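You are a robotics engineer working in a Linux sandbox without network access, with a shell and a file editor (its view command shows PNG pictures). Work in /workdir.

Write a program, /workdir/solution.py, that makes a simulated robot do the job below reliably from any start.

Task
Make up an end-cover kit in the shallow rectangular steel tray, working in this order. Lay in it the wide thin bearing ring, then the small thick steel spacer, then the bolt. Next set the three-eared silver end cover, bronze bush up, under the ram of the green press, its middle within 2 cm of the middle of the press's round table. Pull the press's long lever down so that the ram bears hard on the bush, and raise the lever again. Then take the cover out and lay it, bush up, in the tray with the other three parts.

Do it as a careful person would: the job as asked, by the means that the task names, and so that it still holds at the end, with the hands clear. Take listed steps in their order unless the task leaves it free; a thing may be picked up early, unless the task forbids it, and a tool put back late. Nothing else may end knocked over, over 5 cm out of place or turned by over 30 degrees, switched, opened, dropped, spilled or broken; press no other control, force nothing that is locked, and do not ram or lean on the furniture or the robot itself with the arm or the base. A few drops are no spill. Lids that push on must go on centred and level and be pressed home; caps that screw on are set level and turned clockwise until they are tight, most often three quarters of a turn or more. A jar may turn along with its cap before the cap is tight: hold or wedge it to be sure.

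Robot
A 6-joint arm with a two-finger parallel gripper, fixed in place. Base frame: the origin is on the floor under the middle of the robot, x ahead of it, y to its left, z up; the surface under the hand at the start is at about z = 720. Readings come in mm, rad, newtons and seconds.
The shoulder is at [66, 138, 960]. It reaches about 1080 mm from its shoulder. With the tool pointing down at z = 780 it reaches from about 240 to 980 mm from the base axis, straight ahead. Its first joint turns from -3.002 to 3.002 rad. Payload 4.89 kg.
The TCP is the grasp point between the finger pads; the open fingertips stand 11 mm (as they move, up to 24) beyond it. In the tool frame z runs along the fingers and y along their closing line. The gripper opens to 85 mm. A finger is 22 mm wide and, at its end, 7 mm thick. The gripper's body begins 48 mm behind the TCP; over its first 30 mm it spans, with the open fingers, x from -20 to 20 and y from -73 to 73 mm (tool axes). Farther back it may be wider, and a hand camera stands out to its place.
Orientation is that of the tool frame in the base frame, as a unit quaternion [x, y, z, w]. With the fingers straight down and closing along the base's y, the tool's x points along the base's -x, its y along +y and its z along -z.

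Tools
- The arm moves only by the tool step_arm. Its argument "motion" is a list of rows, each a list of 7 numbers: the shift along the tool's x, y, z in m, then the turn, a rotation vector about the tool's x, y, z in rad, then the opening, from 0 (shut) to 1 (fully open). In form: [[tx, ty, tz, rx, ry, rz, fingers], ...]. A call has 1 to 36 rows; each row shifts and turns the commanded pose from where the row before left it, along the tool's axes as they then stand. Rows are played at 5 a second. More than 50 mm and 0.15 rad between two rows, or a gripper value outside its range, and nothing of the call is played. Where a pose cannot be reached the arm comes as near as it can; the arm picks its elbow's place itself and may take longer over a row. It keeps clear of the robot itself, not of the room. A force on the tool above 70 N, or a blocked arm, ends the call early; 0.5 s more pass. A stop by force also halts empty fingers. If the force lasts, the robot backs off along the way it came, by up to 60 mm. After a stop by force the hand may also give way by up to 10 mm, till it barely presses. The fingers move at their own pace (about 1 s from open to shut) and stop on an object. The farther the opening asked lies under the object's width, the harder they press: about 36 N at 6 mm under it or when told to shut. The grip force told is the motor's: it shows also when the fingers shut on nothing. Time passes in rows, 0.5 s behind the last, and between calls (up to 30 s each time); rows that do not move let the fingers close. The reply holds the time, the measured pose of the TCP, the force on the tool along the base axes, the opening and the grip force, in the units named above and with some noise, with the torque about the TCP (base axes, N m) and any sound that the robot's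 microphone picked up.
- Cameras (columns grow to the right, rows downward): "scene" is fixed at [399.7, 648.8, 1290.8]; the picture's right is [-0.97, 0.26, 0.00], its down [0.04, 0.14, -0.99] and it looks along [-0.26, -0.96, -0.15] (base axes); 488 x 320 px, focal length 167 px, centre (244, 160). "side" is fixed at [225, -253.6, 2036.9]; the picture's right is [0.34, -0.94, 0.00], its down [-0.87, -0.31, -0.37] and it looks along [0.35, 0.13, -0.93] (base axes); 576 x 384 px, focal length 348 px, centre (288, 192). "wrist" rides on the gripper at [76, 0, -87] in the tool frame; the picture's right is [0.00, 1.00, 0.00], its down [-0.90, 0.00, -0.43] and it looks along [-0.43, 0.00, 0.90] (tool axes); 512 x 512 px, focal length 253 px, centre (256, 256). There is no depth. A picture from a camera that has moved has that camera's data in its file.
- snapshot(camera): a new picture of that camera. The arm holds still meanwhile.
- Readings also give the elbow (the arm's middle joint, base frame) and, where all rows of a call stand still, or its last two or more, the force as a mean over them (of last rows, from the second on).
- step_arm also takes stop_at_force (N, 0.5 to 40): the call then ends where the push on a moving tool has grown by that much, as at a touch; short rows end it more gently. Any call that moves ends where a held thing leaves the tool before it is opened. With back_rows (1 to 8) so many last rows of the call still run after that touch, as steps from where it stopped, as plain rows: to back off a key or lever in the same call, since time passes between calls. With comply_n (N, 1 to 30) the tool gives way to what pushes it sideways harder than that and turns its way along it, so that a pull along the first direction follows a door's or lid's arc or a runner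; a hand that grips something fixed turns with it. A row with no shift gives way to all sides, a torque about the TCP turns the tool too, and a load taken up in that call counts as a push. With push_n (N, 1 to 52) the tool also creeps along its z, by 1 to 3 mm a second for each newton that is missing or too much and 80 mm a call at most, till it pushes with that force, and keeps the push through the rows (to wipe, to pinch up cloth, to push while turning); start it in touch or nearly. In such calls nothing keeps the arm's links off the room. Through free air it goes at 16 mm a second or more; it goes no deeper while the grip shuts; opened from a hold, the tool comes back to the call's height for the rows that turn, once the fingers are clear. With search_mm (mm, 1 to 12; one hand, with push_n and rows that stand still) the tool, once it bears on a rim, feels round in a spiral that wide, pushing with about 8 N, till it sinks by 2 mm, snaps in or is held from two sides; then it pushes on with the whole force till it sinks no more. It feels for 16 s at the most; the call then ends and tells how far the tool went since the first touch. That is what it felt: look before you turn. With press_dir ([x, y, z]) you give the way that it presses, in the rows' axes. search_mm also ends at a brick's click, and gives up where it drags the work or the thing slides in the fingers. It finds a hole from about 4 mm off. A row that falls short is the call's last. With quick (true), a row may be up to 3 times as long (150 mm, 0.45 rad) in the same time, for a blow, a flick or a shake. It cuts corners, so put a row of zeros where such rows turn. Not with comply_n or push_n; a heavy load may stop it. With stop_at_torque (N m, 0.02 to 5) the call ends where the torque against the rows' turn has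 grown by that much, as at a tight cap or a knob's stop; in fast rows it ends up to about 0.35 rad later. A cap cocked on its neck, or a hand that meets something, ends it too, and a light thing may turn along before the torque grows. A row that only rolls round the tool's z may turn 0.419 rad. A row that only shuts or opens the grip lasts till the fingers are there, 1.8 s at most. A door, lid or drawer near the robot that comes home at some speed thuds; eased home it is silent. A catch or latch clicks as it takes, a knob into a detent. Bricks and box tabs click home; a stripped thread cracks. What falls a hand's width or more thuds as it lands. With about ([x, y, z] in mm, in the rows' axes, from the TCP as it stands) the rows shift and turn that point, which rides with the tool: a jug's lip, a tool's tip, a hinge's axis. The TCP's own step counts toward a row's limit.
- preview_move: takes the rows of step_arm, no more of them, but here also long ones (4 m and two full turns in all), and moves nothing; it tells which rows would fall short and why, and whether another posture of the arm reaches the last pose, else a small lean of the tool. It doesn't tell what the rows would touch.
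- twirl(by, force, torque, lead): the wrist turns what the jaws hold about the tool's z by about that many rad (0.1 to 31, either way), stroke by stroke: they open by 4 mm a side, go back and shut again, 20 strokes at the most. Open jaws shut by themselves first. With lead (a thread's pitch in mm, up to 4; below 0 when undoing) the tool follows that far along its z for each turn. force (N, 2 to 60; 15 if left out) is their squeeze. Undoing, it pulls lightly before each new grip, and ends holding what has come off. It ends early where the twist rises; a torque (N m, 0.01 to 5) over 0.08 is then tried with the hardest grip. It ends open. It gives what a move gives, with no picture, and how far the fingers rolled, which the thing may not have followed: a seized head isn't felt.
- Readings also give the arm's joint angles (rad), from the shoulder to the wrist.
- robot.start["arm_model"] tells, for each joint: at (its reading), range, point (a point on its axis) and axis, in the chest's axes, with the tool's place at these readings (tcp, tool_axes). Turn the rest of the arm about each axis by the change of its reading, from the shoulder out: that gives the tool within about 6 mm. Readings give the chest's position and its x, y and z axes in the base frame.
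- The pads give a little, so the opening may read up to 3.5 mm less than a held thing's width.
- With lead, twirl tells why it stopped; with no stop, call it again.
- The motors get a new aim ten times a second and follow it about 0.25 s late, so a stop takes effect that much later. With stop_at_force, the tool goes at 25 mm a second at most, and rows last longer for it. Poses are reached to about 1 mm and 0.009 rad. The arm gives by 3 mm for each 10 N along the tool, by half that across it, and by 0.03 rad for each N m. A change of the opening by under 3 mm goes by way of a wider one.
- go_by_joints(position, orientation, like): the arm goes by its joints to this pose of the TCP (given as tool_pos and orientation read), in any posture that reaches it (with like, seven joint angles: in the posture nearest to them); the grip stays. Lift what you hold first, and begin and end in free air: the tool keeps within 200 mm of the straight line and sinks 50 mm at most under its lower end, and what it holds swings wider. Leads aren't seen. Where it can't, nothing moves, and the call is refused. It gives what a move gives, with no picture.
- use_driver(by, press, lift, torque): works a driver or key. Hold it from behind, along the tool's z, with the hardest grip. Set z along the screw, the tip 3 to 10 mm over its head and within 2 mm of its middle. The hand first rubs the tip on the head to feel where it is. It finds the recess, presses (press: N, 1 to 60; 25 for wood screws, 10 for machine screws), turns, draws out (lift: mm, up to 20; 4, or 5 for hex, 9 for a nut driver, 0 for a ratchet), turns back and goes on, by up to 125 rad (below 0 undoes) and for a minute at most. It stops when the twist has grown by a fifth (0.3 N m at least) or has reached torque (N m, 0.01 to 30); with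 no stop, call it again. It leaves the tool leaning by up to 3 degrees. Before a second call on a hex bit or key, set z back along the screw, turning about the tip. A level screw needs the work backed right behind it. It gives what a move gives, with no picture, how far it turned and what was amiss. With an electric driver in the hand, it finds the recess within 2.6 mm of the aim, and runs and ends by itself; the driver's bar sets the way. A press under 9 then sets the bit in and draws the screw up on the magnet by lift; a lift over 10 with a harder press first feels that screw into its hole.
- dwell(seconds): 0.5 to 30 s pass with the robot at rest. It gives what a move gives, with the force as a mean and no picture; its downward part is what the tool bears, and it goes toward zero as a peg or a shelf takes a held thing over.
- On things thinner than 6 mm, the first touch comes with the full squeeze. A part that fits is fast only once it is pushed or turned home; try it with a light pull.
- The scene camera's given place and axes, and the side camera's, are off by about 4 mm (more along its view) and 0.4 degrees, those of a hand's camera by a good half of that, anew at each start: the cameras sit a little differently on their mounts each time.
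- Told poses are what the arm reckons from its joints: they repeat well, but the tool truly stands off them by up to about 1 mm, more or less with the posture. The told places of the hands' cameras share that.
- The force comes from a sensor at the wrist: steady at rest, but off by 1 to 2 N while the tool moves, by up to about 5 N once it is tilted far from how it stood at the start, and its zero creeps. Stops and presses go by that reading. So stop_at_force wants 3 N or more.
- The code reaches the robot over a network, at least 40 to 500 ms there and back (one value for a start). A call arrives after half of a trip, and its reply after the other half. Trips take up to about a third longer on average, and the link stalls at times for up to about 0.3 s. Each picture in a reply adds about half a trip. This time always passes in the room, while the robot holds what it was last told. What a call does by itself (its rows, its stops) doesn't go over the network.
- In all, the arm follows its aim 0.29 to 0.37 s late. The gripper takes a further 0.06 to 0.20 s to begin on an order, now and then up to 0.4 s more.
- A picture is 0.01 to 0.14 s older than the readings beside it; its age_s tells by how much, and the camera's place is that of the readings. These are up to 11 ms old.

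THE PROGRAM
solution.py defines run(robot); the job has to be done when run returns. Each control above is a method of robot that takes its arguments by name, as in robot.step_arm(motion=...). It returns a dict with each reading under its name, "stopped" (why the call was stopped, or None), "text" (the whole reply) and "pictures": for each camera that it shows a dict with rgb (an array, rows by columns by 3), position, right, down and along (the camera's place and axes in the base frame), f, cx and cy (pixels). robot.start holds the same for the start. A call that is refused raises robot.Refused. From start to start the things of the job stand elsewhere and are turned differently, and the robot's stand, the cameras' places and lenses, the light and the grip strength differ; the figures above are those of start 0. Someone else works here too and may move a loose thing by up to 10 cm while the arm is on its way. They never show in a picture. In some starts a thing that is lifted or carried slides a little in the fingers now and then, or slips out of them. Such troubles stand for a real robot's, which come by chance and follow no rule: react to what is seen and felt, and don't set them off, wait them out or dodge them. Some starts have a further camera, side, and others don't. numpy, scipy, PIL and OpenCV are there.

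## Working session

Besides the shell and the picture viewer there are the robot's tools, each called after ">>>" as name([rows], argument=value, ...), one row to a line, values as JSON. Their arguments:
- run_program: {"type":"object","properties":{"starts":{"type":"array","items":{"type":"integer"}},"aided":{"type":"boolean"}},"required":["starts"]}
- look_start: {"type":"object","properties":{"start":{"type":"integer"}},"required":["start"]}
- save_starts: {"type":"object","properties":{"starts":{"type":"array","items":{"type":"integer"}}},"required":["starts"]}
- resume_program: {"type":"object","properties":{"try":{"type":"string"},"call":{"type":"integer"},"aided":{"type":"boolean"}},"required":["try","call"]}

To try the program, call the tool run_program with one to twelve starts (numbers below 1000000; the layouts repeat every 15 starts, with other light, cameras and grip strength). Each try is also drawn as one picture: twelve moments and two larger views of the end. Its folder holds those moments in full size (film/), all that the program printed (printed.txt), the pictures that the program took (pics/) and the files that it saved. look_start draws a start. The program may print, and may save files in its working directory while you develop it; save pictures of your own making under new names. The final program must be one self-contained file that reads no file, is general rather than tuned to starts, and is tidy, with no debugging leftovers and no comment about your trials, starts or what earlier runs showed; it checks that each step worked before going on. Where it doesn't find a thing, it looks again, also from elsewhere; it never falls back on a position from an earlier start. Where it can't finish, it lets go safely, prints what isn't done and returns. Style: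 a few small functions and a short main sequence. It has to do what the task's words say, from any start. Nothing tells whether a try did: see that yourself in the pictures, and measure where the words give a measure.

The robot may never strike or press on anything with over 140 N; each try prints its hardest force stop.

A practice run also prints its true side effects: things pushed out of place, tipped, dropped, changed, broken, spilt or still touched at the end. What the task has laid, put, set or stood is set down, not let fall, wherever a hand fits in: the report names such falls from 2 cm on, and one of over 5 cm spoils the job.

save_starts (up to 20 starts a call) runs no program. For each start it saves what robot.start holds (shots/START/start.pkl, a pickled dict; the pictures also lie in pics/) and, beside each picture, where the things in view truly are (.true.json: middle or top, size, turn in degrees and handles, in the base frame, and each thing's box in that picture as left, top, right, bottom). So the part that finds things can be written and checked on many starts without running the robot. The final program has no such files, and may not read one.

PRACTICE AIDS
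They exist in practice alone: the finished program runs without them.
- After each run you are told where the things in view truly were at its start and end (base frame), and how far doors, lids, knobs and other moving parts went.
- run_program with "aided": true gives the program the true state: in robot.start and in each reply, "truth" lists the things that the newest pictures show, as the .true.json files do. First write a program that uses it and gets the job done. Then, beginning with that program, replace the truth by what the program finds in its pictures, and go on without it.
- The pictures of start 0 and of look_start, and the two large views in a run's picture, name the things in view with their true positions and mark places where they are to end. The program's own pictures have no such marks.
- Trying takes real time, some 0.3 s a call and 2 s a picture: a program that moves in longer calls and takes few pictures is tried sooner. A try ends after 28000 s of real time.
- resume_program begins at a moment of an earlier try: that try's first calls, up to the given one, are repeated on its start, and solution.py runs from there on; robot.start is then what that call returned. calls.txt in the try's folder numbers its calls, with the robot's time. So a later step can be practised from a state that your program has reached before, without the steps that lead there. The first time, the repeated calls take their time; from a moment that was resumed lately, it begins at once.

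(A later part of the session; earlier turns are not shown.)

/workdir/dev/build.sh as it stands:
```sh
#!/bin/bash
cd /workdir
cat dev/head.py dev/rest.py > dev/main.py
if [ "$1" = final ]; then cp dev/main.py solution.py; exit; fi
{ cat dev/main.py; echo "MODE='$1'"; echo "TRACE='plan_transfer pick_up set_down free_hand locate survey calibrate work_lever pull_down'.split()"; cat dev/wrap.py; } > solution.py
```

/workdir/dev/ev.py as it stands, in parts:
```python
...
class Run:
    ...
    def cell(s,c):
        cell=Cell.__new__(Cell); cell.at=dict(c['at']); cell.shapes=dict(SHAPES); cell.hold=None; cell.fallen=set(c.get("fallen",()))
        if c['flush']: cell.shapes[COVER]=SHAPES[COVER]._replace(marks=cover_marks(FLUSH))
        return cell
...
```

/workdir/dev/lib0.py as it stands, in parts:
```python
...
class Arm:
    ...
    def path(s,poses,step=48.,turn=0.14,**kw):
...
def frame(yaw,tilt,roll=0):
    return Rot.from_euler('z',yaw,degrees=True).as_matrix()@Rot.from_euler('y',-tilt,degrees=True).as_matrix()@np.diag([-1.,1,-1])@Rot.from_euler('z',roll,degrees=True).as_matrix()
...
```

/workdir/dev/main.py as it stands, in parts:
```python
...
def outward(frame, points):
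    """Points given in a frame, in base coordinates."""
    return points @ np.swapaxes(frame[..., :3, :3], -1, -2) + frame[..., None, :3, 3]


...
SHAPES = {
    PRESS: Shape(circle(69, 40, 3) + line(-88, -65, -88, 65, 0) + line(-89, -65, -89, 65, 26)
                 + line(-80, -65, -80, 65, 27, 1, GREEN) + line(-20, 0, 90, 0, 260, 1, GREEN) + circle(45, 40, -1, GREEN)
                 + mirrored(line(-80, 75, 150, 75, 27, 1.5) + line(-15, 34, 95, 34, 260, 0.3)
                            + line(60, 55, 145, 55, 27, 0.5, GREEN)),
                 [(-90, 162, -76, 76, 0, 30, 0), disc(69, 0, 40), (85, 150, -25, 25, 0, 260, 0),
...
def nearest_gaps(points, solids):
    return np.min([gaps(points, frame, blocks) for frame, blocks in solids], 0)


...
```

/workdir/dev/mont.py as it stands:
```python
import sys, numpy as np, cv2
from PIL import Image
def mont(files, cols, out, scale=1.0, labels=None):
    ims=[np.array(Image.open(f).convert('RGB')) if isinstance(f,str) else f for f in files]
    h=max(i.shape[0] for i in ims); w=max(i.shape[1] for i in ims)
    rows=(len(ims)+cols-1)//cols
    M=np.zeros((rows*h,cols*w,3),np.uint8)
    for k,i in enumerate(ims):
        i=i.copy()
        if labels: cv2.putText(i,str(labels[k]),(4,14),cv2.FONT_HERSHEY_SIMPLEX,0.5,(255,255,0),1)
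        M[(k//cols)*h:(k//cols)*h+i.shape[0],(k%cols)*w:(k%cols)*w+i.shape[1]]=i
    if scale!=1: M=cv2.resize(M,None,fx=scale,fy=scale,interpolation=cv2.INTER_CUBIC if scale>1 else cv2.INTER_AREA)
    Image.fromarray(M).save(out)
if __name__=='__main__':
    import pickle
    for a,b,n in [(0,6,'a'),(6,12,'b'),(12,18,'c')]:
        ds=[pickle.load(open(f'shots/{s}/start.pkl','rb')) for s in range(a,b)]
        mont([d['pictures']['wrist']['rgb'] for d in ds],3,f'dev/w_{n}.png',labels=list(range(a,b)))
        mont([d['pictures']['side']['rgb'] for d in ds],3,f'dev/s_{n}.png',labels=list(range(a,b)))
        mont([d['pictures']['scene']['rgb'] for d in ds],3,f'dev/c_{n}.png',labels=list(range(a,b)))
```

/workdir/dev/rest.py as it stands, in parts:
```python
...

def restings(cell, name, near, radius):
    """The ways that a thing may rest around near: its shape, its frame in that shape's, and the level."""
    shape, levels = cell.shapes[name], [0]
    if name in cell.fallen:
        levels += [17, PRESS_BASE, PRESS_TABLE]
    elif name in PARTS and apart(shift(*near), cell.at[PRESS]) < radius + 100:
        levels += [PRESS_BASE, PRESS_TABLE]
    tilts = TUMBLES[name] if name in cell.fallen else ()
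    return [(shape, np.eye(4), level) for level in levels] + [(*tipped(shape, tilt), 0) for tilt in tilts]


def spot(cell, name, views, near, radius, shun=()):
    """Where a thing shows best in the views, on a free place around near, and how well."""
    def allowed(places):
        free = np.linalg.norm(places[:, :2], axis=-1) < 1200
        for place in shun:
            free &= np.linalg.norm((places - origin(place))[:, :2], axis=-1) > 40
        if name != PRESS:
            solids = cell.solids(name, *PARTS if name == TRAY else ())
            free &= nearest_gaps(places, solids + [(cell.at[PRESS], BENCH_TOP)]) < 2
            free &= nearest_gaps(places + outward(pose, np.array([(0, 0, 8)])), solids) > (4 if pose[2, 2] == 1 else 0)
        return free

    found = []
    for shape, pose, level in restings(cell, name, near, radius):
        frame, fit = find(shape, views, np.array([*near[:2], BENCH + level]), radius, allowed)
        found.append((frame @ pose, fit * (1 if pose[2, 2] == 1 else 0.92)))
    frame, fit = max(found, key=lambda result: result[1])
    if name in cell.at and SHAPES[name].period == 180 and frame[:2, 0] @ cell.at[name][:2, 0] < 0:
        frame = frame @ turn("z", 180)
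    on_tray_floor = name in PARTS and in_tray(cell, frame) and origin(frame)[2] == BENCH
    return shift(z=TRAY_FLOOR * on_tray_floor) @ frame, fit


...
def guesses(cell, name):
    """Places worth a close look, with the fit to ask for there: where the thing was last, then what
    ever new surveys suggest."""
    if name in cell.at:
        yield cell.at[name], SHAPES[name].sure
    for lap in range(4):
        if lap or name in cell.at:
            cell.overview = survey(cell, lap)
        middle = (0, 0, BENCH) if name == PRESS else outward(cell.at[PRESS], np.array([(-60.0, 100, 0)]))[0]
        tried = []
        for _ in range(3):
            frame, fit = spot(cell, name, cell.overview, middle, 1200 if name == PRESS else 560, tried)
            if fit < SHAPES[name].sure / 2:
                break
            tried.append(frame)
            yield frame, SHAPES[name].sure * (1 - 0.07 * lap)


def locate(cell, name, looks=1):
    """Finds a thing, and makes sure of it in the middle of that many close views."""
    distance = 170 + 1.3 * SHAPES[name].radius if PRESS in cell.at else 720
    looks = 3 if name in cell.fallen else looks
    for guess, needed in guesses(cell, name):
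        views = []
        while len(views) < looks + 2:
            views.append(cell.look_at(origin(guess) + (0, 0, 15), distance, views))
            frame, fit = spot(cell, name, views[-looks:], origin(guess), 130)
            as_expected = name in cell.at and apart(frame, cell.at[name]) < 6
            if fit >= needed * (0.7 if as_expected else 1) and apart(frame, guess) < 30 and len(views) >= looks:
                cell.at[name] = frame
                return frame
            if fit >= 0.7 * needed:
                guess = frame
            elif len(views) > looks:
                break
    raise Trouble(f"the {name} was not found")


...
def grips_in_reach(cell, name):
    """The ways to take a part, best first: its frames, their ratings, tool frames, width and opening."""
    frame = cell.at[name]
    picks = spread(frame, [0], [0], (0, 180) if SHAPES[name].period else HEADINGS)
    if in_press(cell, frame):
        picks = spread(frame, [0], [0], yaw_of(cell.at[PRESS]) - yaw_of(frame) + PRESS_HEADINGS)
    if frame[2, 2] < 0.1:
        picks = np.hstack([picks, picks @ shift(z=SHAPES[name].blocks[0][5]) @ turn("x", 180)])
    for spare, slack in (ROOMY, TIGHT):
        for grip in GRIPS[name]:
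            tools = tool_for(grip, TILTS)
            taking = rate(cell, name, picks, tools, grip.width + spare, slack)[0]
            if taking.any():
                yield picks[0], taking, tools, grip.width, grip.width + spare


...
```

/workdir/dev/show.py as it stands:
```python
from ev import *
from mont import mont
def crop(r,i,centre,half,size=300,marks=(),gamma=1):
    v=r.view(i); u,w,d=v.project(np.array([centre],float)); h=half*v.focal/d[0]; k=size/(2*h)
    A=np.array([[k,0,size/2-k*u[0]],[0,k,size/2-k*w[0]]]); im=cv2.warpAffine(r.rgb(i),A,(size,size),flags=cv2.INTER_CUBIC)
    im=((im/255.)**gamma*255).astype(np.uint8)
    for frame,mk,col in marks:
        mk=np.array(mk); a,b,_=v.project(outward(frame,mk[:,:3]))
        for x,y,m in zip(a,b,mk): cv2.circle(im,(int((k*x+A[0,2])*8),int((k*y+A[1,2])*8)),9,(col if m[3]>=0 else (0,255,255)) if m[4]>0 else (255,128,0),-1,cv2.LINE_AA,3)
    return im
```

>>> run_program(starts=[0,6,10], aided=true)

```text
start 0: the program ran to its end; ended at 662 s after 210 calls; force stops 0; side effects: none; picture: runs/013_start0/film.png
truly, at the start (base frame, mm): bearing outer ring middle [568.0, 16.0, 728.0], turned -10.0 degrees; steel drip tray middle [914.0, -59.0, 732.0], turned 87.0 degrees; steel spacer middle [418.0, -261.0, 729.0], turned 6.0 degrees; bolt middle [271.0, -168.0, 729.0], turned 171.0 degrees; bearing end cover middle [433.0, 67.0, 730.0], turned 98.0 degrees; arbor press table top [730.0, -250.0, 760.0], turned -90.0 degrees; press lever middle [833.0, -309.0, 1086.0], turned to -0.0 degrees (shut 0.0, open 118.0); steel drip tray top [914.0, -59.0, 723.0], turned 87.0 degrees
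truly, at the end (base frame, mm): bearing outer ring middle [568.0, 16.0, 728.0], turned -10.0 degrees; steel drip tray middle [914.0, -59.0, 732.0], turned 87.0 degrees; steel spacer middle [402.0, -111.0, 739.0], turned 60.0 degrees; bolt middle [271.0, -168.0, 729.0], turned 171.0 degrees; bearing end cover middle [433.0, 67.0, 730.0], turned 98.0 degrees; arbor press table top [730.0, -250.0, 760.0], turned -90.0 degrees; press lever middle [833.0, -309.0, 1086.0], turned to -0.0 degrees (shut 0.0, open 118.0); steel drip tray top [914.0, -59.0, 723.0], turned 87.0 degrees; black clamp lever middle [580.0, 479.0, 794.0], turned to 0.0 degrees (shut 0.0, open 90.0); gauge plunger middle [640.0, 120.0, 801.0], slid to -0.0 (shut 0.0, open 37.0); gauge lifting lever middle [645.0, 76.0, 858.0], turned to -0.0 degrees (shut 0.0, open 60.0); red degreaser wick tin middle [843.0, 120.0, 744.0], turned -90.0 degrees; bronze bush middle [433.0, 67.0, 741.0], slid to 0.0 (shut 0.0, open 11.0); bolts drawer middle [386.0, 180.0, 597.0], slid to 0.0 (shut 0.0, open 360.0)
truly, parts that move: press lever turns from 0 (shut) to 118 (open) degrees: -0 at the start, -0 to -0 on the way, -0 at the end; press ram slides from 0 (shut) to 45 (open) mm: 0 at the start, 0 to 0 on the way, 0 at the end; heater switch turns from 0 (shut) to 90 (open) degrees: 0 at the start, 0 to 0 on the way, 0 at the end; gauge lifting lever turns from 0 (shut) to 60 (open) degrees: -0 at the start, -0 to -0 on the way, -0 at the end; bronze bush slides from 0 (shut) to 11 (open) mm: 0 at the start, 0 to 0 on the way, 0 at the end; gauge plunger slides from 0 (shut) to 37 (open) mm: -0 at the start, -0 to -0 on the way, -0 at the end; safety gear drawer slides from 0 (shut) to 360 (open) mm: 0 at the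 start, 0 to 0 on the way, 0 at the end; gauge power key slides from 0 (shut) to 2 (open) mm: -0 at the start, -0 to -0 on the way, -0 at the end

start 6: the program ran to its end; ended at 775 s after 249 calls; force stops 0; side effects: none; picture: runs/013_start6/film.png
truly, at the start (base frame, mm): bearing outer ring middle [523.0, -305.0, 728.0], turned -97.0 degrees; steel drip tray middle [839.0, -120.0, 732.0], turned -90.0 degrees; steel spacer middle [300.0, -445.0, 729.0], turned 156.0 degrees; bolt middle [406.0, -106.0, 729.0], turned 53.0 degrees; bearing end cover middle [539.0, -120.0, 730.0], turned -6.0 degrees; arbor press table top [730.0, -300.0, 760.0], turned -90.0 degrees; press lever middle [833.0, -359.0, 1086.0], turned to -0.0 degrees (shut 0.0, open 118.0); steel drip tray top [839.0, -120.0, 723.0], turned -90.0 degrees
truly, at the end (base frame, mm): bearing outer ring middle [895.0, -134.0, 732.0], turned -64.0 degrees; steel drip tray middle [839.0, -120.0, 732.0], turned -90.0 degrees; steel spacer middle [299.0, -446.0, 729.0], turned 161.0 degrees; bolt middle [812.0, -179.0, 731.0], turned 1.0 degrees; bearing end cover middle [539.0, -120.0, 730.0], turned -6.0 degrees; arbor press table top [730.0, -300.0, 760.0], turned -90.0 degrees; press lever middle [833.0, -359.0, 1086.0], turned to -0.0 degrees (shut 0.0, open 118.0); steel drip tray top [839.0, -120.0, 723.0], turned -90.0 degrees; press ram middle [730.0, -300.0, 926.0], slid to 0.0 (shut 0.0, open 45.0); red degreaser wick tin middle [829.0, 70.0, 744.0], turned -90.0 degrees; gauge lifting lever middle [645.0, 26.0, 858.0], turned to -0.0 degrees (shut 0.0, open 60.0); gauge plunger middle [640.0, 70.0, 801.0], slid to -0.0 (shut 0.0, open 37.0); bronze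 bush middle [539.0, -120.0, 741.0], slid to 0.0 (shut 0.0, open 11.0)
truly, parts that move: press lever turns from 0 (shut) to 118 (open) degrees: -0 at the start, -0 to -0 on the way, -0 at the end; press ram slides from 0 (shut) to 45 (open) mm: 0 at the start, 0 to 0 on the way, 0 at the end; heater switch turns from 0 (shut) to 90 (open) degrees: 0 at the start, 0 to 0 on the way, 0 at the end; bronze bush slides from 0 (shut) to 11 (open) mm: 0 at the start, 0 to 0 on the way, 0 at the end; gauge lifting lever turns from 0 (shut) to 60 (open) degrees: -0 at the start, -0 to -0 on the way, -0 at the end; gauge plunger slides from 0 (shut) to 37 (open) mm: -0 at the start, -0 to -0 on the way, -0 at the end; black clamp lever turns from 0 (shut) to 90 (open) degrees: 0 at the start, 0 to 0 on the way, 0 at the end; gauge power key slides from 0 (shut) to 2 (open) mm: -0 at the start, -0 to -0 on the way, -0 at the end
Trying again: the bearing ring is no longer where it was.

start 10: the program ran to its end; ended at 694 s after 208 calls; force stops 0; side effects: none; picture: runs/013_start10/film.png
truly, at the start (base frame, mm): bearing outer ring middle [483.0, -43.0, 728.0], turned -174.0 degrees; steel drip tray middle [880.0, -186.0, 732.0], turned -58.0 degrees; steel spacer middle [625.0, -246.0, 729.0], turned -119.0 degrees; bolt middle [432.0, -239.0, 729.0], turned 71.0 degrees; bearing end cover middle [531.0, -174.0, 730.0], turned -98.0 degrees; arbor press table top [730.0, -400.0, 760.0], turned -90.0 degrees; press lever middle [833.0, -459.0, 1086.0], turned to -0.0 degrees (shut 0.0, open 118.0); steel drip tray top [880.0, -186.0, 723.0], turned -58.0 degrees
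truly, at the end (base frame, mm): bearing outer ring middle [483.0, -43.0, 728.0], turned -174.0 degrees; steel drip tray middle [880.0, -186.0, 732.0], turned -58.0 degrees; steel spacer middle [397.0, -539.0, 739.0], turned -164.0 degrees; bolt middle [432.0, -239.0, 729.0], turned 71.0 degrees; bearing end cover middle [531.0, -174.0, 730.0], turned -98.0 degrees; arbor press table top [730.0, -400.0, 760.0], turned -90.0 degrees; press lever middle [833.0, -459.0, 1086.0], turned to -0.0 degrees (shut 0.0, open 118.0); steel drip tray top [880.0, -186.0, 723.0], turned -58.0 degrees; red degreaser wick tin middle [900.0, 26.0, 744.0], turned -90.0 degrees; red swing brake lever middle [1288.0, 86.0, 776.0], turned to 0.0 degrees (shut 0.0, open 90.0); tilt handwheel middle [1318.0, 71.0, 1076.0], turned to -0.0 degrees (shut -720.0, open 720.0); gauge plunger middle [640.0, -30.0, 801.0], slid to -0.0 (shut 0.0, open 37.0); gauge lifting lever middle [645.0, -74.0, 858.0], turned to -0.0 degrees (shut 0.0, open 60.0); fixture swing arm middle [1409.0, 150.0, 1004.0], turned to 0.0 degrees (shut 0.0, open 24.0)
truly, parts that move: press lever turns from 0 (shut) to 118 (open) degrees: -0 at the start, -0 to -0 on the way, -0 at the end; press ram slides from 0 (shut) to 45 (open) mm: 0 at the start, 0 to 0 on the way, 0 at the end; heater switch turns from 0 (shut) to 90 (open) degrees: 0 at the start, 0 to 0 on the way, 0 at the end; gauge lifting lever turns from 0 (shut) to 60 (open) degrees: -0 at the start, -0 to -0 on the way, -0 at the end; bronze bush slides from 0 (shut) to 11 (open) mm: 0 at the start, 0 to 0 on the way, 0 at the end; gauge plunger slides from 0 (shut) to 37 (open) mm: -0 at the start, -0 to -0 on the way, -0 at the end; black clamp lever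 turns from 0 (shut) to 90 (open) degrees: 0 at the start, 0 to 0 on the way, 0 at the end; bolts drawer slides from 0 (shut) to 360 (open) mm: 0 at the start, 0 to 0 on the way, 0 at the end
Looking from elsewhere, as there is no clear way.
```

```bash
cd /workdir; grep -hE "^(RES|SABFAIL)" runs/013_*/log.txt | cut -c1-250
```

```text
RES spacer stand tilt 90 z 739.0 FAILED the spacer was not found end tilt 90 739.0 pics 71 ['locate the spacer was not found']
RES spacer stand tilt 90 z 739.0 FAILED the spacer was not found end tilt 90 739.0 pics 70 ['locate the spacer was not found']
SABFAIL spacer stand the spacer slipped out of the fingers
RES bearing ring stand tilt 90 z 753.0 ok end tilt 0 732.0 pics 30 ['pick_up the bearing ring is no longer where it was']
RES bolt rim tilt 60 z 727.0 ok end tilt 60 731.0 pics 30 []
```

```bash
cd /workdir; for s in 0 10; do echo == $s; grep -A200 "^SAB " runs/013_start$s/log.txt | grep SPOT | sed -n '2,14p' | cut -c1-130; done; echo == 6; grep -B8 "^SABFAIL" runs/013_start6/log.txt | cut -c1-200;  grep -A200 "^SAB bearing" runs/013_start6/log.txt | grep -E "SPOT (bea|bolt)|^!|PLAN|SAB" | cut -c1-130 | head -50
```

```text
== 0
SPOT spacer v=[22] r=130 fit=0.43 at [ 397.8 -100.1  741. ] -31 err [-4.2 10.9 29. ] 0.0 tilt 90 (0.9s)
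SPOT spacer v=[22, 23] r=130 fit=0.42 at [ 394.3 -106.6  741. ] -30 err [-7.7  4.4 29. ] 0.0 tilt 90 (1.0s)
SPOT spacer v=[22, 23, 24] r=130 fit=0.40 at [ 394.3 -106.6  741. ] -30 err [-7.7  4.4 29. ] 0.0 tilt 90 (1.2s)
SPOT spacer v=[23, 24, 25] r=130 fit=0.33 at [ 394.3 -106.6  741. ] -29 err [-7.7  4.4 29. ] 0.0 tilt 90 (1.1s)
SPOT spacer v=[24, 25, 26] r=130 fit=0.33 at [ 394.3 -106.6  741. ] -29 err [-7.7  4.4 29. ] 0.0 tilt 90 (1.1s)
SPOT spacer v=[27, 28, 29, 30] r=560 fit=0.24 at [517.2 230.6 741. ] 90 err [115.2 341.6  29. ] 0.0 tilt 90 (6.8s)
SPOT spacer v=[31] r=130 fit=0.28 at [645.7 203.6 741. ] -91 err [243.7 314.6  29. ] 0.0 tilt 90 (0.8s)
SPOT spacer v=[31, 32] r=130 fit=0.28 at [537.7 337.6 741. ] -89 err [135.7 448.6  29. ] 0.0 tilt 90 (2.3s)
SPOT spacer v=[31, 32, 33] r=130 fit=0.26 at [645.7 203.6 741. ] -91 err [243.7 314.6  29. ] 0.0 tilt 90 (1.3s)
SPOT spacer v=[32, 33, 34] r=130 fit=0.27 at [609.2 180.1 741. ] -87 err [207.2 291.1  29. ] 0.0 tilt 90 (1.3s)
SPOT spacer v=[27, 28, 29, 30] r=560 fit=0.26 at [ 352.8 -109.7  741. ] 0 err [-49.2   1.3  29. ] 0.0 tilt 90 (7.2s)
SPOT spacer v=[35] r=130 fit=0.34 at [399.3 -99.7 741. ] -119 err [-2.7 11.3 29. ] 0.0 tilt 90 (1.0s)
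SPOT spacer v=[35, 36] r=130 fit=0.30 at [ 394.3 -106.2  741. ] -30 err [-7.7  4.8 29. ] 0.0 tilt 90 (1.1s)
== 10
SPOT spacer v=[22] r=130 fit=0.51 at [ 394.5 -528.9  741. ] -75 err [-2.5 10.1 29. ] 0.0 tilt 90 (0.7s)
SPOT spacer v=[22, 23] r=130 fit=0.43 at [ 399.5 -546.4  741. ] 106 err [ 2.5 -7.4 29. ] 0.0 tilt 90 (1.1s)
SPOT spacer v=[22, 23, 24] r=130 fit=0.34 at [ 394.5 -529.4  741. ] -72 err [-2.5  9.6 29. ] 0.0 tilt 90 (1.5s)
SPOT spacer v=[23, 24, 25] r=130 fit=0.35 at [ 400.  -547.4  741. ] 106 err [ 3.  -8.4 29. ] 0.0 tilt 90 (1.2s)
SPOT spacer v=[24, 25, 26] r=130 fit=0.33 at [ 400.  -547.4  741. ] 105 err [ 3.  -8.4 29. ] 0.0 tilt 90 (1.2s)
SPOT spacer v=[27, 28, 29, 30] r=560 fit=0.25 at [ 397.3 -549.3  733.5] 61 err [  0.3 -10.3  21.5] 0.0 tilt 90 (7.6s)
SPOT spacer v=[31] r=130 fit=0.44 at [ 394.8 -529.8  741. ] -75 err [-2.2  9.2 29. ] 0.0 tilt 90 (0.9s)
SPOT spacer v=[31, 32] r=130 fit=0.41 at [ 399.3 -546.8  741. ] 105 err [ 2.3 -7.8 29. ] 0.0 tilt 90 (1.1s)
SPOT spacer v=[31, 32, 33] r=130 fit=0.36 at [ 399.8 -546.8  741. ] 105 err [ 2.8 -7.8 29. ] 0.0 tilt 90 (1.1s)
SPOT spacer v=[32, 33, 34] r=130 fit=0.31 at [ 395.3 -529.3  741. ] -75 err [-1.7  9.7 29. ] 0.0 tilt 90 (1.1s)
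SPOT spacer v=[33, 34, 35] r=130 fit=0.27 at [ 399.8 -546.3  741. ] 105 err [ 2.8 -7.3 29. ] 0.0 tilt 90 (1.2s)
SPOT spacer v=[27, 28, 29, 30] r=560 fit=0.25 at [ 970.6 -186.8  741. ] 26 err [573.6 352.2  29. ] 0.0 tilt 90 (6.5s)
SPOT spacer v=[36] r=130 fit=0.39 at [ 983.6 -178.3  741. ] -149 err [586.6 360.7  29. ] 0.0 tilt 90 (0.7s)
== 6
  t=104.9 p=[297.8, -439.2, 782.9] e=[-0.3  0.3  0.4] F=[0.6, -0.6, 1.9] w=64.4 g=0.0
SPOT spacer v=[19] r=30 fit=0.80 at [ 300.2 -447.1  720. ] 0 err [ 0.2 -2.1  0. ] 0.0 tilt 0 (0.0s)
  t=107.2 p=[297.9, -439.1, 761.8] e=[-0.2  0.4  0.3] F=[0.3, -0.5, 1.5] w=64.4 g=0.0
  t=110.0 p=[297.9, -439.1, 747.7] e=[-0.2  0.4  0.2] F=[0.0, -0.6, 1.5] w=64.4 g=0.1
  t=111.6 p=[297.9, -439.0, 747.7] e=[-0.2  0.5  0.2] F=[0.0, -0.3, 1.6] w=41.7 g=40.4
  t=114.2 p=[297.6, -439.0, 800.3] e=[-0.5  0.5 -2.2] F=[0.5, -0.8, 1.1] w=0.0 g=20.9 stopped in row 8: the held thing left the tool; the commanded pose is now the measured one
  t=115.2 p=[297.9, -439.7, 802.8] e=[-0.2 -0.2  0.3] F=[0.0, -0.8, 1.1] w=0.0 g=21.5
!  pick_up the spacer slipped out of the fingers
SABFAIL spacer stand the spacer slipped out of the fingers
SAB bearing ring stand True tilt 90 centre [402.0, -269.0, 753.0]
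SPOT bearing ring v=[24] r=130 fit=0.44 at [ 408.6 -272.8  754. ] 149 err [ 6.6 -3.8 48. ] 0.0 tilt 90 (1.4s)
SPOT bearing ring v=[24, 25] r=130 fit=0.41 at [ 408.6 -272.3  754. ] 149 err [ 6.6 -3.3 48. ] 0.0 tilt 90 (1.8s)
SPOT bearing ring v=[24, 25, 26] r=130 fit=0.35 at [ 407.6 -274.3  754. ] 150 err [ 5.6 -5.3 48. ] 0.0 tilt 90 (2.4s)
SPOT bearing ring v=[25, 26, 27] r=130 fit=0.32 at [ 407.6 -275.3  754. ] 151 err [ 5.6 -6.3 48. ] 0.0 tilt 90 (2.1s)
SPOT bearing ring v=[26, 27, 28] r=130 fit=0.28 at [ 407.1 -275.8  754. ] 151 err [ 5.1 -6.8 48. ] 0.0 tilt 90 (2.2s)
SPOT bearing ring v=[29, 30, 31, 32] r=560 fit=0.34 at [627.4 232.3 750. ] 0 err [225.4 501.3  44. ] 0.0 tilt 90 (10.4s)
SPOT bearing ring v=[33] r=130 fit=0.47 at [656.2 233.3 754. ] 0 err [254.2 502.3  48. ] 0.0 tilt 90 (1.4s)
SPOT bearing ring v=[33, 34] r=130 fit=0.42 at [671.5 255.3 754. ] -180 err [269.5 524.3  48. ] 0.0 tilt 90 (1.5s)
SPOT bearing ring v=[33, 34, 35] r=130 fit=0.43 at [655.8 254.8 754. ] 0 err [253.8 523.8  48. ] 0.0 tilt 90 (2.0s)
PLAN bearing ring w 11 tilt 50 from [655.8 254.8 754. ] 90 to [ 788.4 -152.1  723. ] -15
SPOT bearing ring v=[36] r=30 fit=0.28 at [634.3 241.3 750. ] 0 err [232.3 510.3  44. ] 0.0 tilt 90 (0.4s)
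!  pick_up the bearing ring is no longer where it was
SPOT bearing ring v=[38] r=130 fit=0.44 at [641.3 285.9 754. ] -90 err [239.3 554.9  48. ] 0.0 tilt 90 (1.3s)
SPOT bearing ring v=[38, 39] r=130 fit=0.37 at [641.3 222.3 754. ] -92 err [239.3 491.3  48. ] 0.0 tilt 90 (1.4s)
SPOT bearing ring v=[38, 39, 40] r=130 fit=0.28 at [641.3 222.3 754. ] -92 err [239.3 491.3  48. ] 0.0 tilt 90 (1.8s)
SPOT bearing ring v=[39, 40, 41] r=130 fit=0.30 at [640.3 256.5 754. ] 89 err [238.3 525.5  48. ] 0.0 tilt 90 (2.3s)
SPOT bearing ring v=[40, 41, 42] r=130 fit=0.30 at [640.3 256.5 754. ] 89 err [238.3 525.5  48. ] 0.0 tilt 90 (2.0s)
SPOT bearing ring v=[43, 44, 45, 46] r=560 fit=0.27 at [614.2  16.5 754. ] 90 err [212.2 285.5  48. ] 0.0 tilt 90 (10.2s)
SPOT bearing ring v=[47] r=130 fit=0.35 at [638.2 101.5 754. ] -23 err [236.2 370.5  48. ] 0.0 tilt 90 (1.6s)
SPOT bearing ring v=[47, 48] r=130 fit=0.32 at [539.7 226.  750. ] 0 err [137.7 495.   44. ] 0.0 tilt 90 (1.3s)
SPOT bearing ring v=[47, 48, 49] r=130 fit=0.29 at [540.7 225.  750. ] 0 err [138.7 494.   44. ] 0.0 tilt 90 (1.7s)
SPOT bearing ring v=[48, 49, 50] r=130 fit=0.27 at [515.3 234.1 754. ] -178 err [113.3 503.1  48. ] 0.0 tilt 90 (2.0s)
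SPOT bearing ring v=[49, 50, 51] r=130 fit=0.24 at [541.3 240.6 750. ] 0 err [139.3 509.6  44. ] 0.0 tilt 90 (3.3s)
SPOT bearing ring v=[43, 44, 45, 46] r=560 fit=0.26 at [ 313.2 -436.5  728.8] -149 err [ -88.8 -167.5   22.8] 0.0 tilt 90 (9.7s)
SPOT bearing ring v=[52] r=130 fit=0.37 at [ 393.7 -306.5  754. ] 154 err [ -8.3 -37.5  48. ] 0.0 tilt 90 (1.3s)
SPOT bearing ring v=[52, 53] r=130 fit=0.27 at [ 409.2 -272.3  754. ] 149 err [ 7.2 -3.3 48. ] 0.0 tilt 90 (1.5s)
SPOT bearing ring v=[52, 53, 54] r=130 fit=0.37 at [ 409.2 -272.3  754. ] 150 err [ 7.2 -3.3 48. ] 0.0 tilt 90 (1.7s)
PLAN bearing ring w 68 tilt 30 from [ 395.4 -264.2  754. ] 150 to [ 890.4 -133.   723. ] -15
SPOT bearing ring v=[55] r=30 fit=0.38 at [ 396.4 -264.2  754. ] -32 err [-5.6  4.8 48. ] 0.0 tilt 90 (0.4s)
SPOT bearing ring v=[57] r=130 fit=0.52 at [ 894.4 -136.7  723. ] 0 err [-0.6 -2.7 -1. ] 0.0 tilt 0 (0.0s)
SPOT bolt v=[58] r=130 fit=0.43 at [ 406.  -107.2  720. ] 57 err [-0.  -1.2  0. ] 4.3 tilt 0 (0.5s)
PLAN bolt w 10 tilt 0 from [ 406.  -107.2  720. ] -123 to [810.6 -29.7 765. ] -15
SPOT bolt v=[59] r=30 fit=0.39 at [ 401.5 -109.2  720. ] 51 err [-4.5 -3.2  0. ] -2.4 tilt 0 (0.1s)
SAB bolt rim True tilt 60 centre [812.0, 3.0, 727.0]
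SPOT bolt v=[62] r=130 fit=0.40 at [812.9  -1.2 720. ] -178 err [ 0.9 -4.2  7. ] -1.6 tilt 60 (2.9s)
SPOT bolt v=[62, 63] r=130 fit=0.38 at [811.9  -0.2 720. ] -171 err [-0.1 -3.2  7. ] 5.1 tilt 60 (3.4s)
SPOT bolt v=[62, 63, 64] r=130 fit=0.32 at [811.9  -0.7 720. ] -173 err [-0.1 -3.7  7. ] 3.2 tilt 60 (4.5s)
SPOT bolt v=[63, 64, 65] r=130 fit=0.26 at [811.9  -2.2 720. ] -176 err [-0.1 -5.2  7. ] 0.3 tilt 60 (4.1s)
SPOT bolt v=[64, 65, 66] r=130 fit=0.27 at [813.9  -1.7 720. ] -179 err [ 1.9 -4.7  7. ] -2.6 tilt 60 (3.6s)
SPOT bolt v=[67, 68, 69, 70] r=560 fit=0.24 at [812.6   2.1 720. ] -165 err [ 0.6 -0.9  7. ] 11.2 tilt 60 (15.2s)
SPOT bolt v=[71] r=130 fit=0.34 at [812.1  -1.9 720. ] 179 err [ 0.1 -4.9  7. ] -5.4 tilt 60 (3.6s)
SPOT bolt v=[71, 72] r=130 fit=0.29 at [812.1  -1.9 720. ] 180 err [ 0.1 -4.9  7. ] -4.5 tilt 60 (2.8s)
SPOT bolt v=[71, 72, 73] r=130 fit=0.27 at [812.1  -2.4 720. ] -179 err [ 0.1 -5.4  7. ] -2.6 tilt 60 (3.4s)
SPOT bolt v=[72, 73, 74] r=130 fit=0.30 at [811.6  -0.4 720. ] -175 err [-0.4 -3.4  7. ] 1.3 tilt 60 (4.4s)
SPOT bolt v=[73, 74, 75] r=130 fit=0.31 at [811.6  -0.9 720. ] -179 err [-0.4 -3.9  7. ] -2.6 tilt 60 (3.2s)
SPOT bolt v=[67, 68, 69, 70] r=560 fit=0.23 at [644.2 267.  750. ] 175 err [-167.8  264.    37. ] -8.8 tilt 60 (13.8s)
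SPOT bolt v=[76] r=130 fit=0.22 at [528.7 266.  750. ] 3 err [-283.3  263.    37. ] -1.1 tilt 60 (3.1s)
SPOT bolt v=[76, 77] r=130 fit=0.22 at [559.7 280.  750. ] 0 err [-252.3  277.    37. ] -4.0 tilt 60 (4.0s)
SPOT bolt v=[76, 77, 78] r=130 fit=0.22 at [559.2 279.5 750. ] 0 err [-252.8  276.5   37. ] -4.0 tilt 60 (3.5s)
```

```bash
cd /workdir; export OMP_NUM_THREADS=1 OPENBLAS_NUM_THREADS=1; python3 - <<'E'
s=open('dev/rest.py').read()
s=s.replace('''            free &= nearest_gaps(places + outward(pose, np.array([(0, 0, 8)])), solids) > (4 if pose[2, 2] == 1 else 0)
''','''            free &= nearest_gaps(places + (0, 0, 8), solids) > (18 if on_its_rim(pose) else 3)
''')
s=s.replace('''        found.append((frame @ pose, fit * (1 if pose[2, 2] == 1 else 0.92)))
''','''        found.append((frame @ pose, fit * (1.15 if on_its_rim(pose) else 1 if pose[2, 2] == 1 else 0.95)))
''')
s=s.replace('''def restings(''','''def on_its_rim(frame):
    return frame[2, 2] < 0.1


def restings(''')
s=s.replace("    if frame[2, 2] < 0.1:\n","    if on_its_rim(frame):\n")
s=s.replace("looks = 3 if name in cell.fallen else looks","looks = 2 if name in cell.fallen else looks")
s=s.replace("as_expected = name in cell.at and apart","as_expected = name in cell.set_down and apart")
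s=s.replace("        yield cell.at[name], SHAPES[name].sure\n","        yield cell.at[name], SHAPES[name].sure * (0.85 if name in cell.fallen else 1)\n")
open('dev/rest.py','w').write(s)
E
dev/build.sh truth
cat > dev/evt.py <<'E'
import sys; sys.path.insert(0,'dev')
from show import *
from multiprocessing import Pool
def one(d):
    r=Run(d); r.err=r.P[-1]['err']; out={}
    for c in r.C:
        if c['name'] not in c.get('fallen',()) or c['radius']!=130 or len(c['views'])<2: continue
        f,fit=r.spot(c,views=c['views'][-2:]); k=c['known']; h=SHAPES[c['name']].blocks[0][5]/2
        e=np.linalg.norm((outward(f,np.array([(0,0,min(h,10))]))[0]-k['centre'])[:2]); near=np.linalg.norm((c['near']-k['centre'])[:2])<125
        out.setdefault((c['name'],k['tilt'],near),[]).append(f"{fit:.2f}/{e:.0f}/{np.degrees(np.arccos(f[2,2])):.0f}")
    return d,out
for d,out in Pool(2).map(one,sorted(glob.glob('runs/'+sys.argv[1]))):
    for k,v in out.items(): print(d[5:],*k,' '.join(v[:int(sys.argv[2])]))
E
timeout 570 python3 dev/evt.py '013_*' 24
```

```text
013_start0 spacer 90 True 0.53/0/90 0.46/0/90 0.40/1/90 0.40/0/90 0.37/0/90 0.48/1/90 0.45/0/90 0.40/0/90 0.45/15/90 0.39/12/90 0.47/1/90 0.50/1/90 0.40/0/90 0.32/2/90
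013_start0 spacer 90 False 0.23/391/90 0.24/311/90 0.26/310/90 0.37/442/90 0.29/450/90 0.40/453/90 0.29/167/90 0.39/3/90 0.26/685/90 0.19/684/90 0.36/653/90 0.31/606/90 0.30/572/90 0.30/592/90 0.33/593/90 0.37/607/90 0.39/611/90 0.27/611/90 0.29/640/90 0.29/562/90 0.32/594/90 0.24/746/90 0.27/721/90 0.22/760/90
013_start10 spacer 90 True 0.54/1/90 0.42/1/90 0.50/1/90 0.39/1/90 0.52/1/90 0.44/2/90 0.37/2/90 0.33/2/90
013_start10 spacer 90 False 0.34/669/90 0.28/571/90 0.30/672/90 0.32/534/90 0.36/533/90 0.29/528/90 0.21/505/90 0.24/454/90 0.30/492/90 0.31/185/90 0.25/247/90 0.30/200/90 0.38/680/90 0.31/860/90 0.35/680/90 0.23/722/90 0.29/656/90 0.30/656/90 0.28/730/90 0.22/728/90 0.32/451/0 0.49/456/0 0.26/456/0 0.40/535/90
013_start6 bearing ring 90 True 0.51/1/90 0.42/3/90 0.42/3/90 0.31/5/90 0.34/1/90 0.53/1/90
013_start6 bearing ring 90 False 0.29/585/90 0.30/595/90 0.29/561/0 0.28/571/90 0.35/561/0 0.26/561/0 0.35/451/90 0.19/530/0 0.27/528/0 0.24/537/0
013_start6 bolt 60 True 0.38/3/0 0.29/5/0 0.25/4/0 0.30/11/25 0.29/5/0 0.29/6/0 0.31/5/0 0.35/3/0 0.36/4/0 0.31/4/0
013_start6 bolt 60 False 0.22/375/0 0.24/375/0 0.22/374/0 0.18/142/0 0.27/142/0 0.19/181/0 0.22/112/0
```

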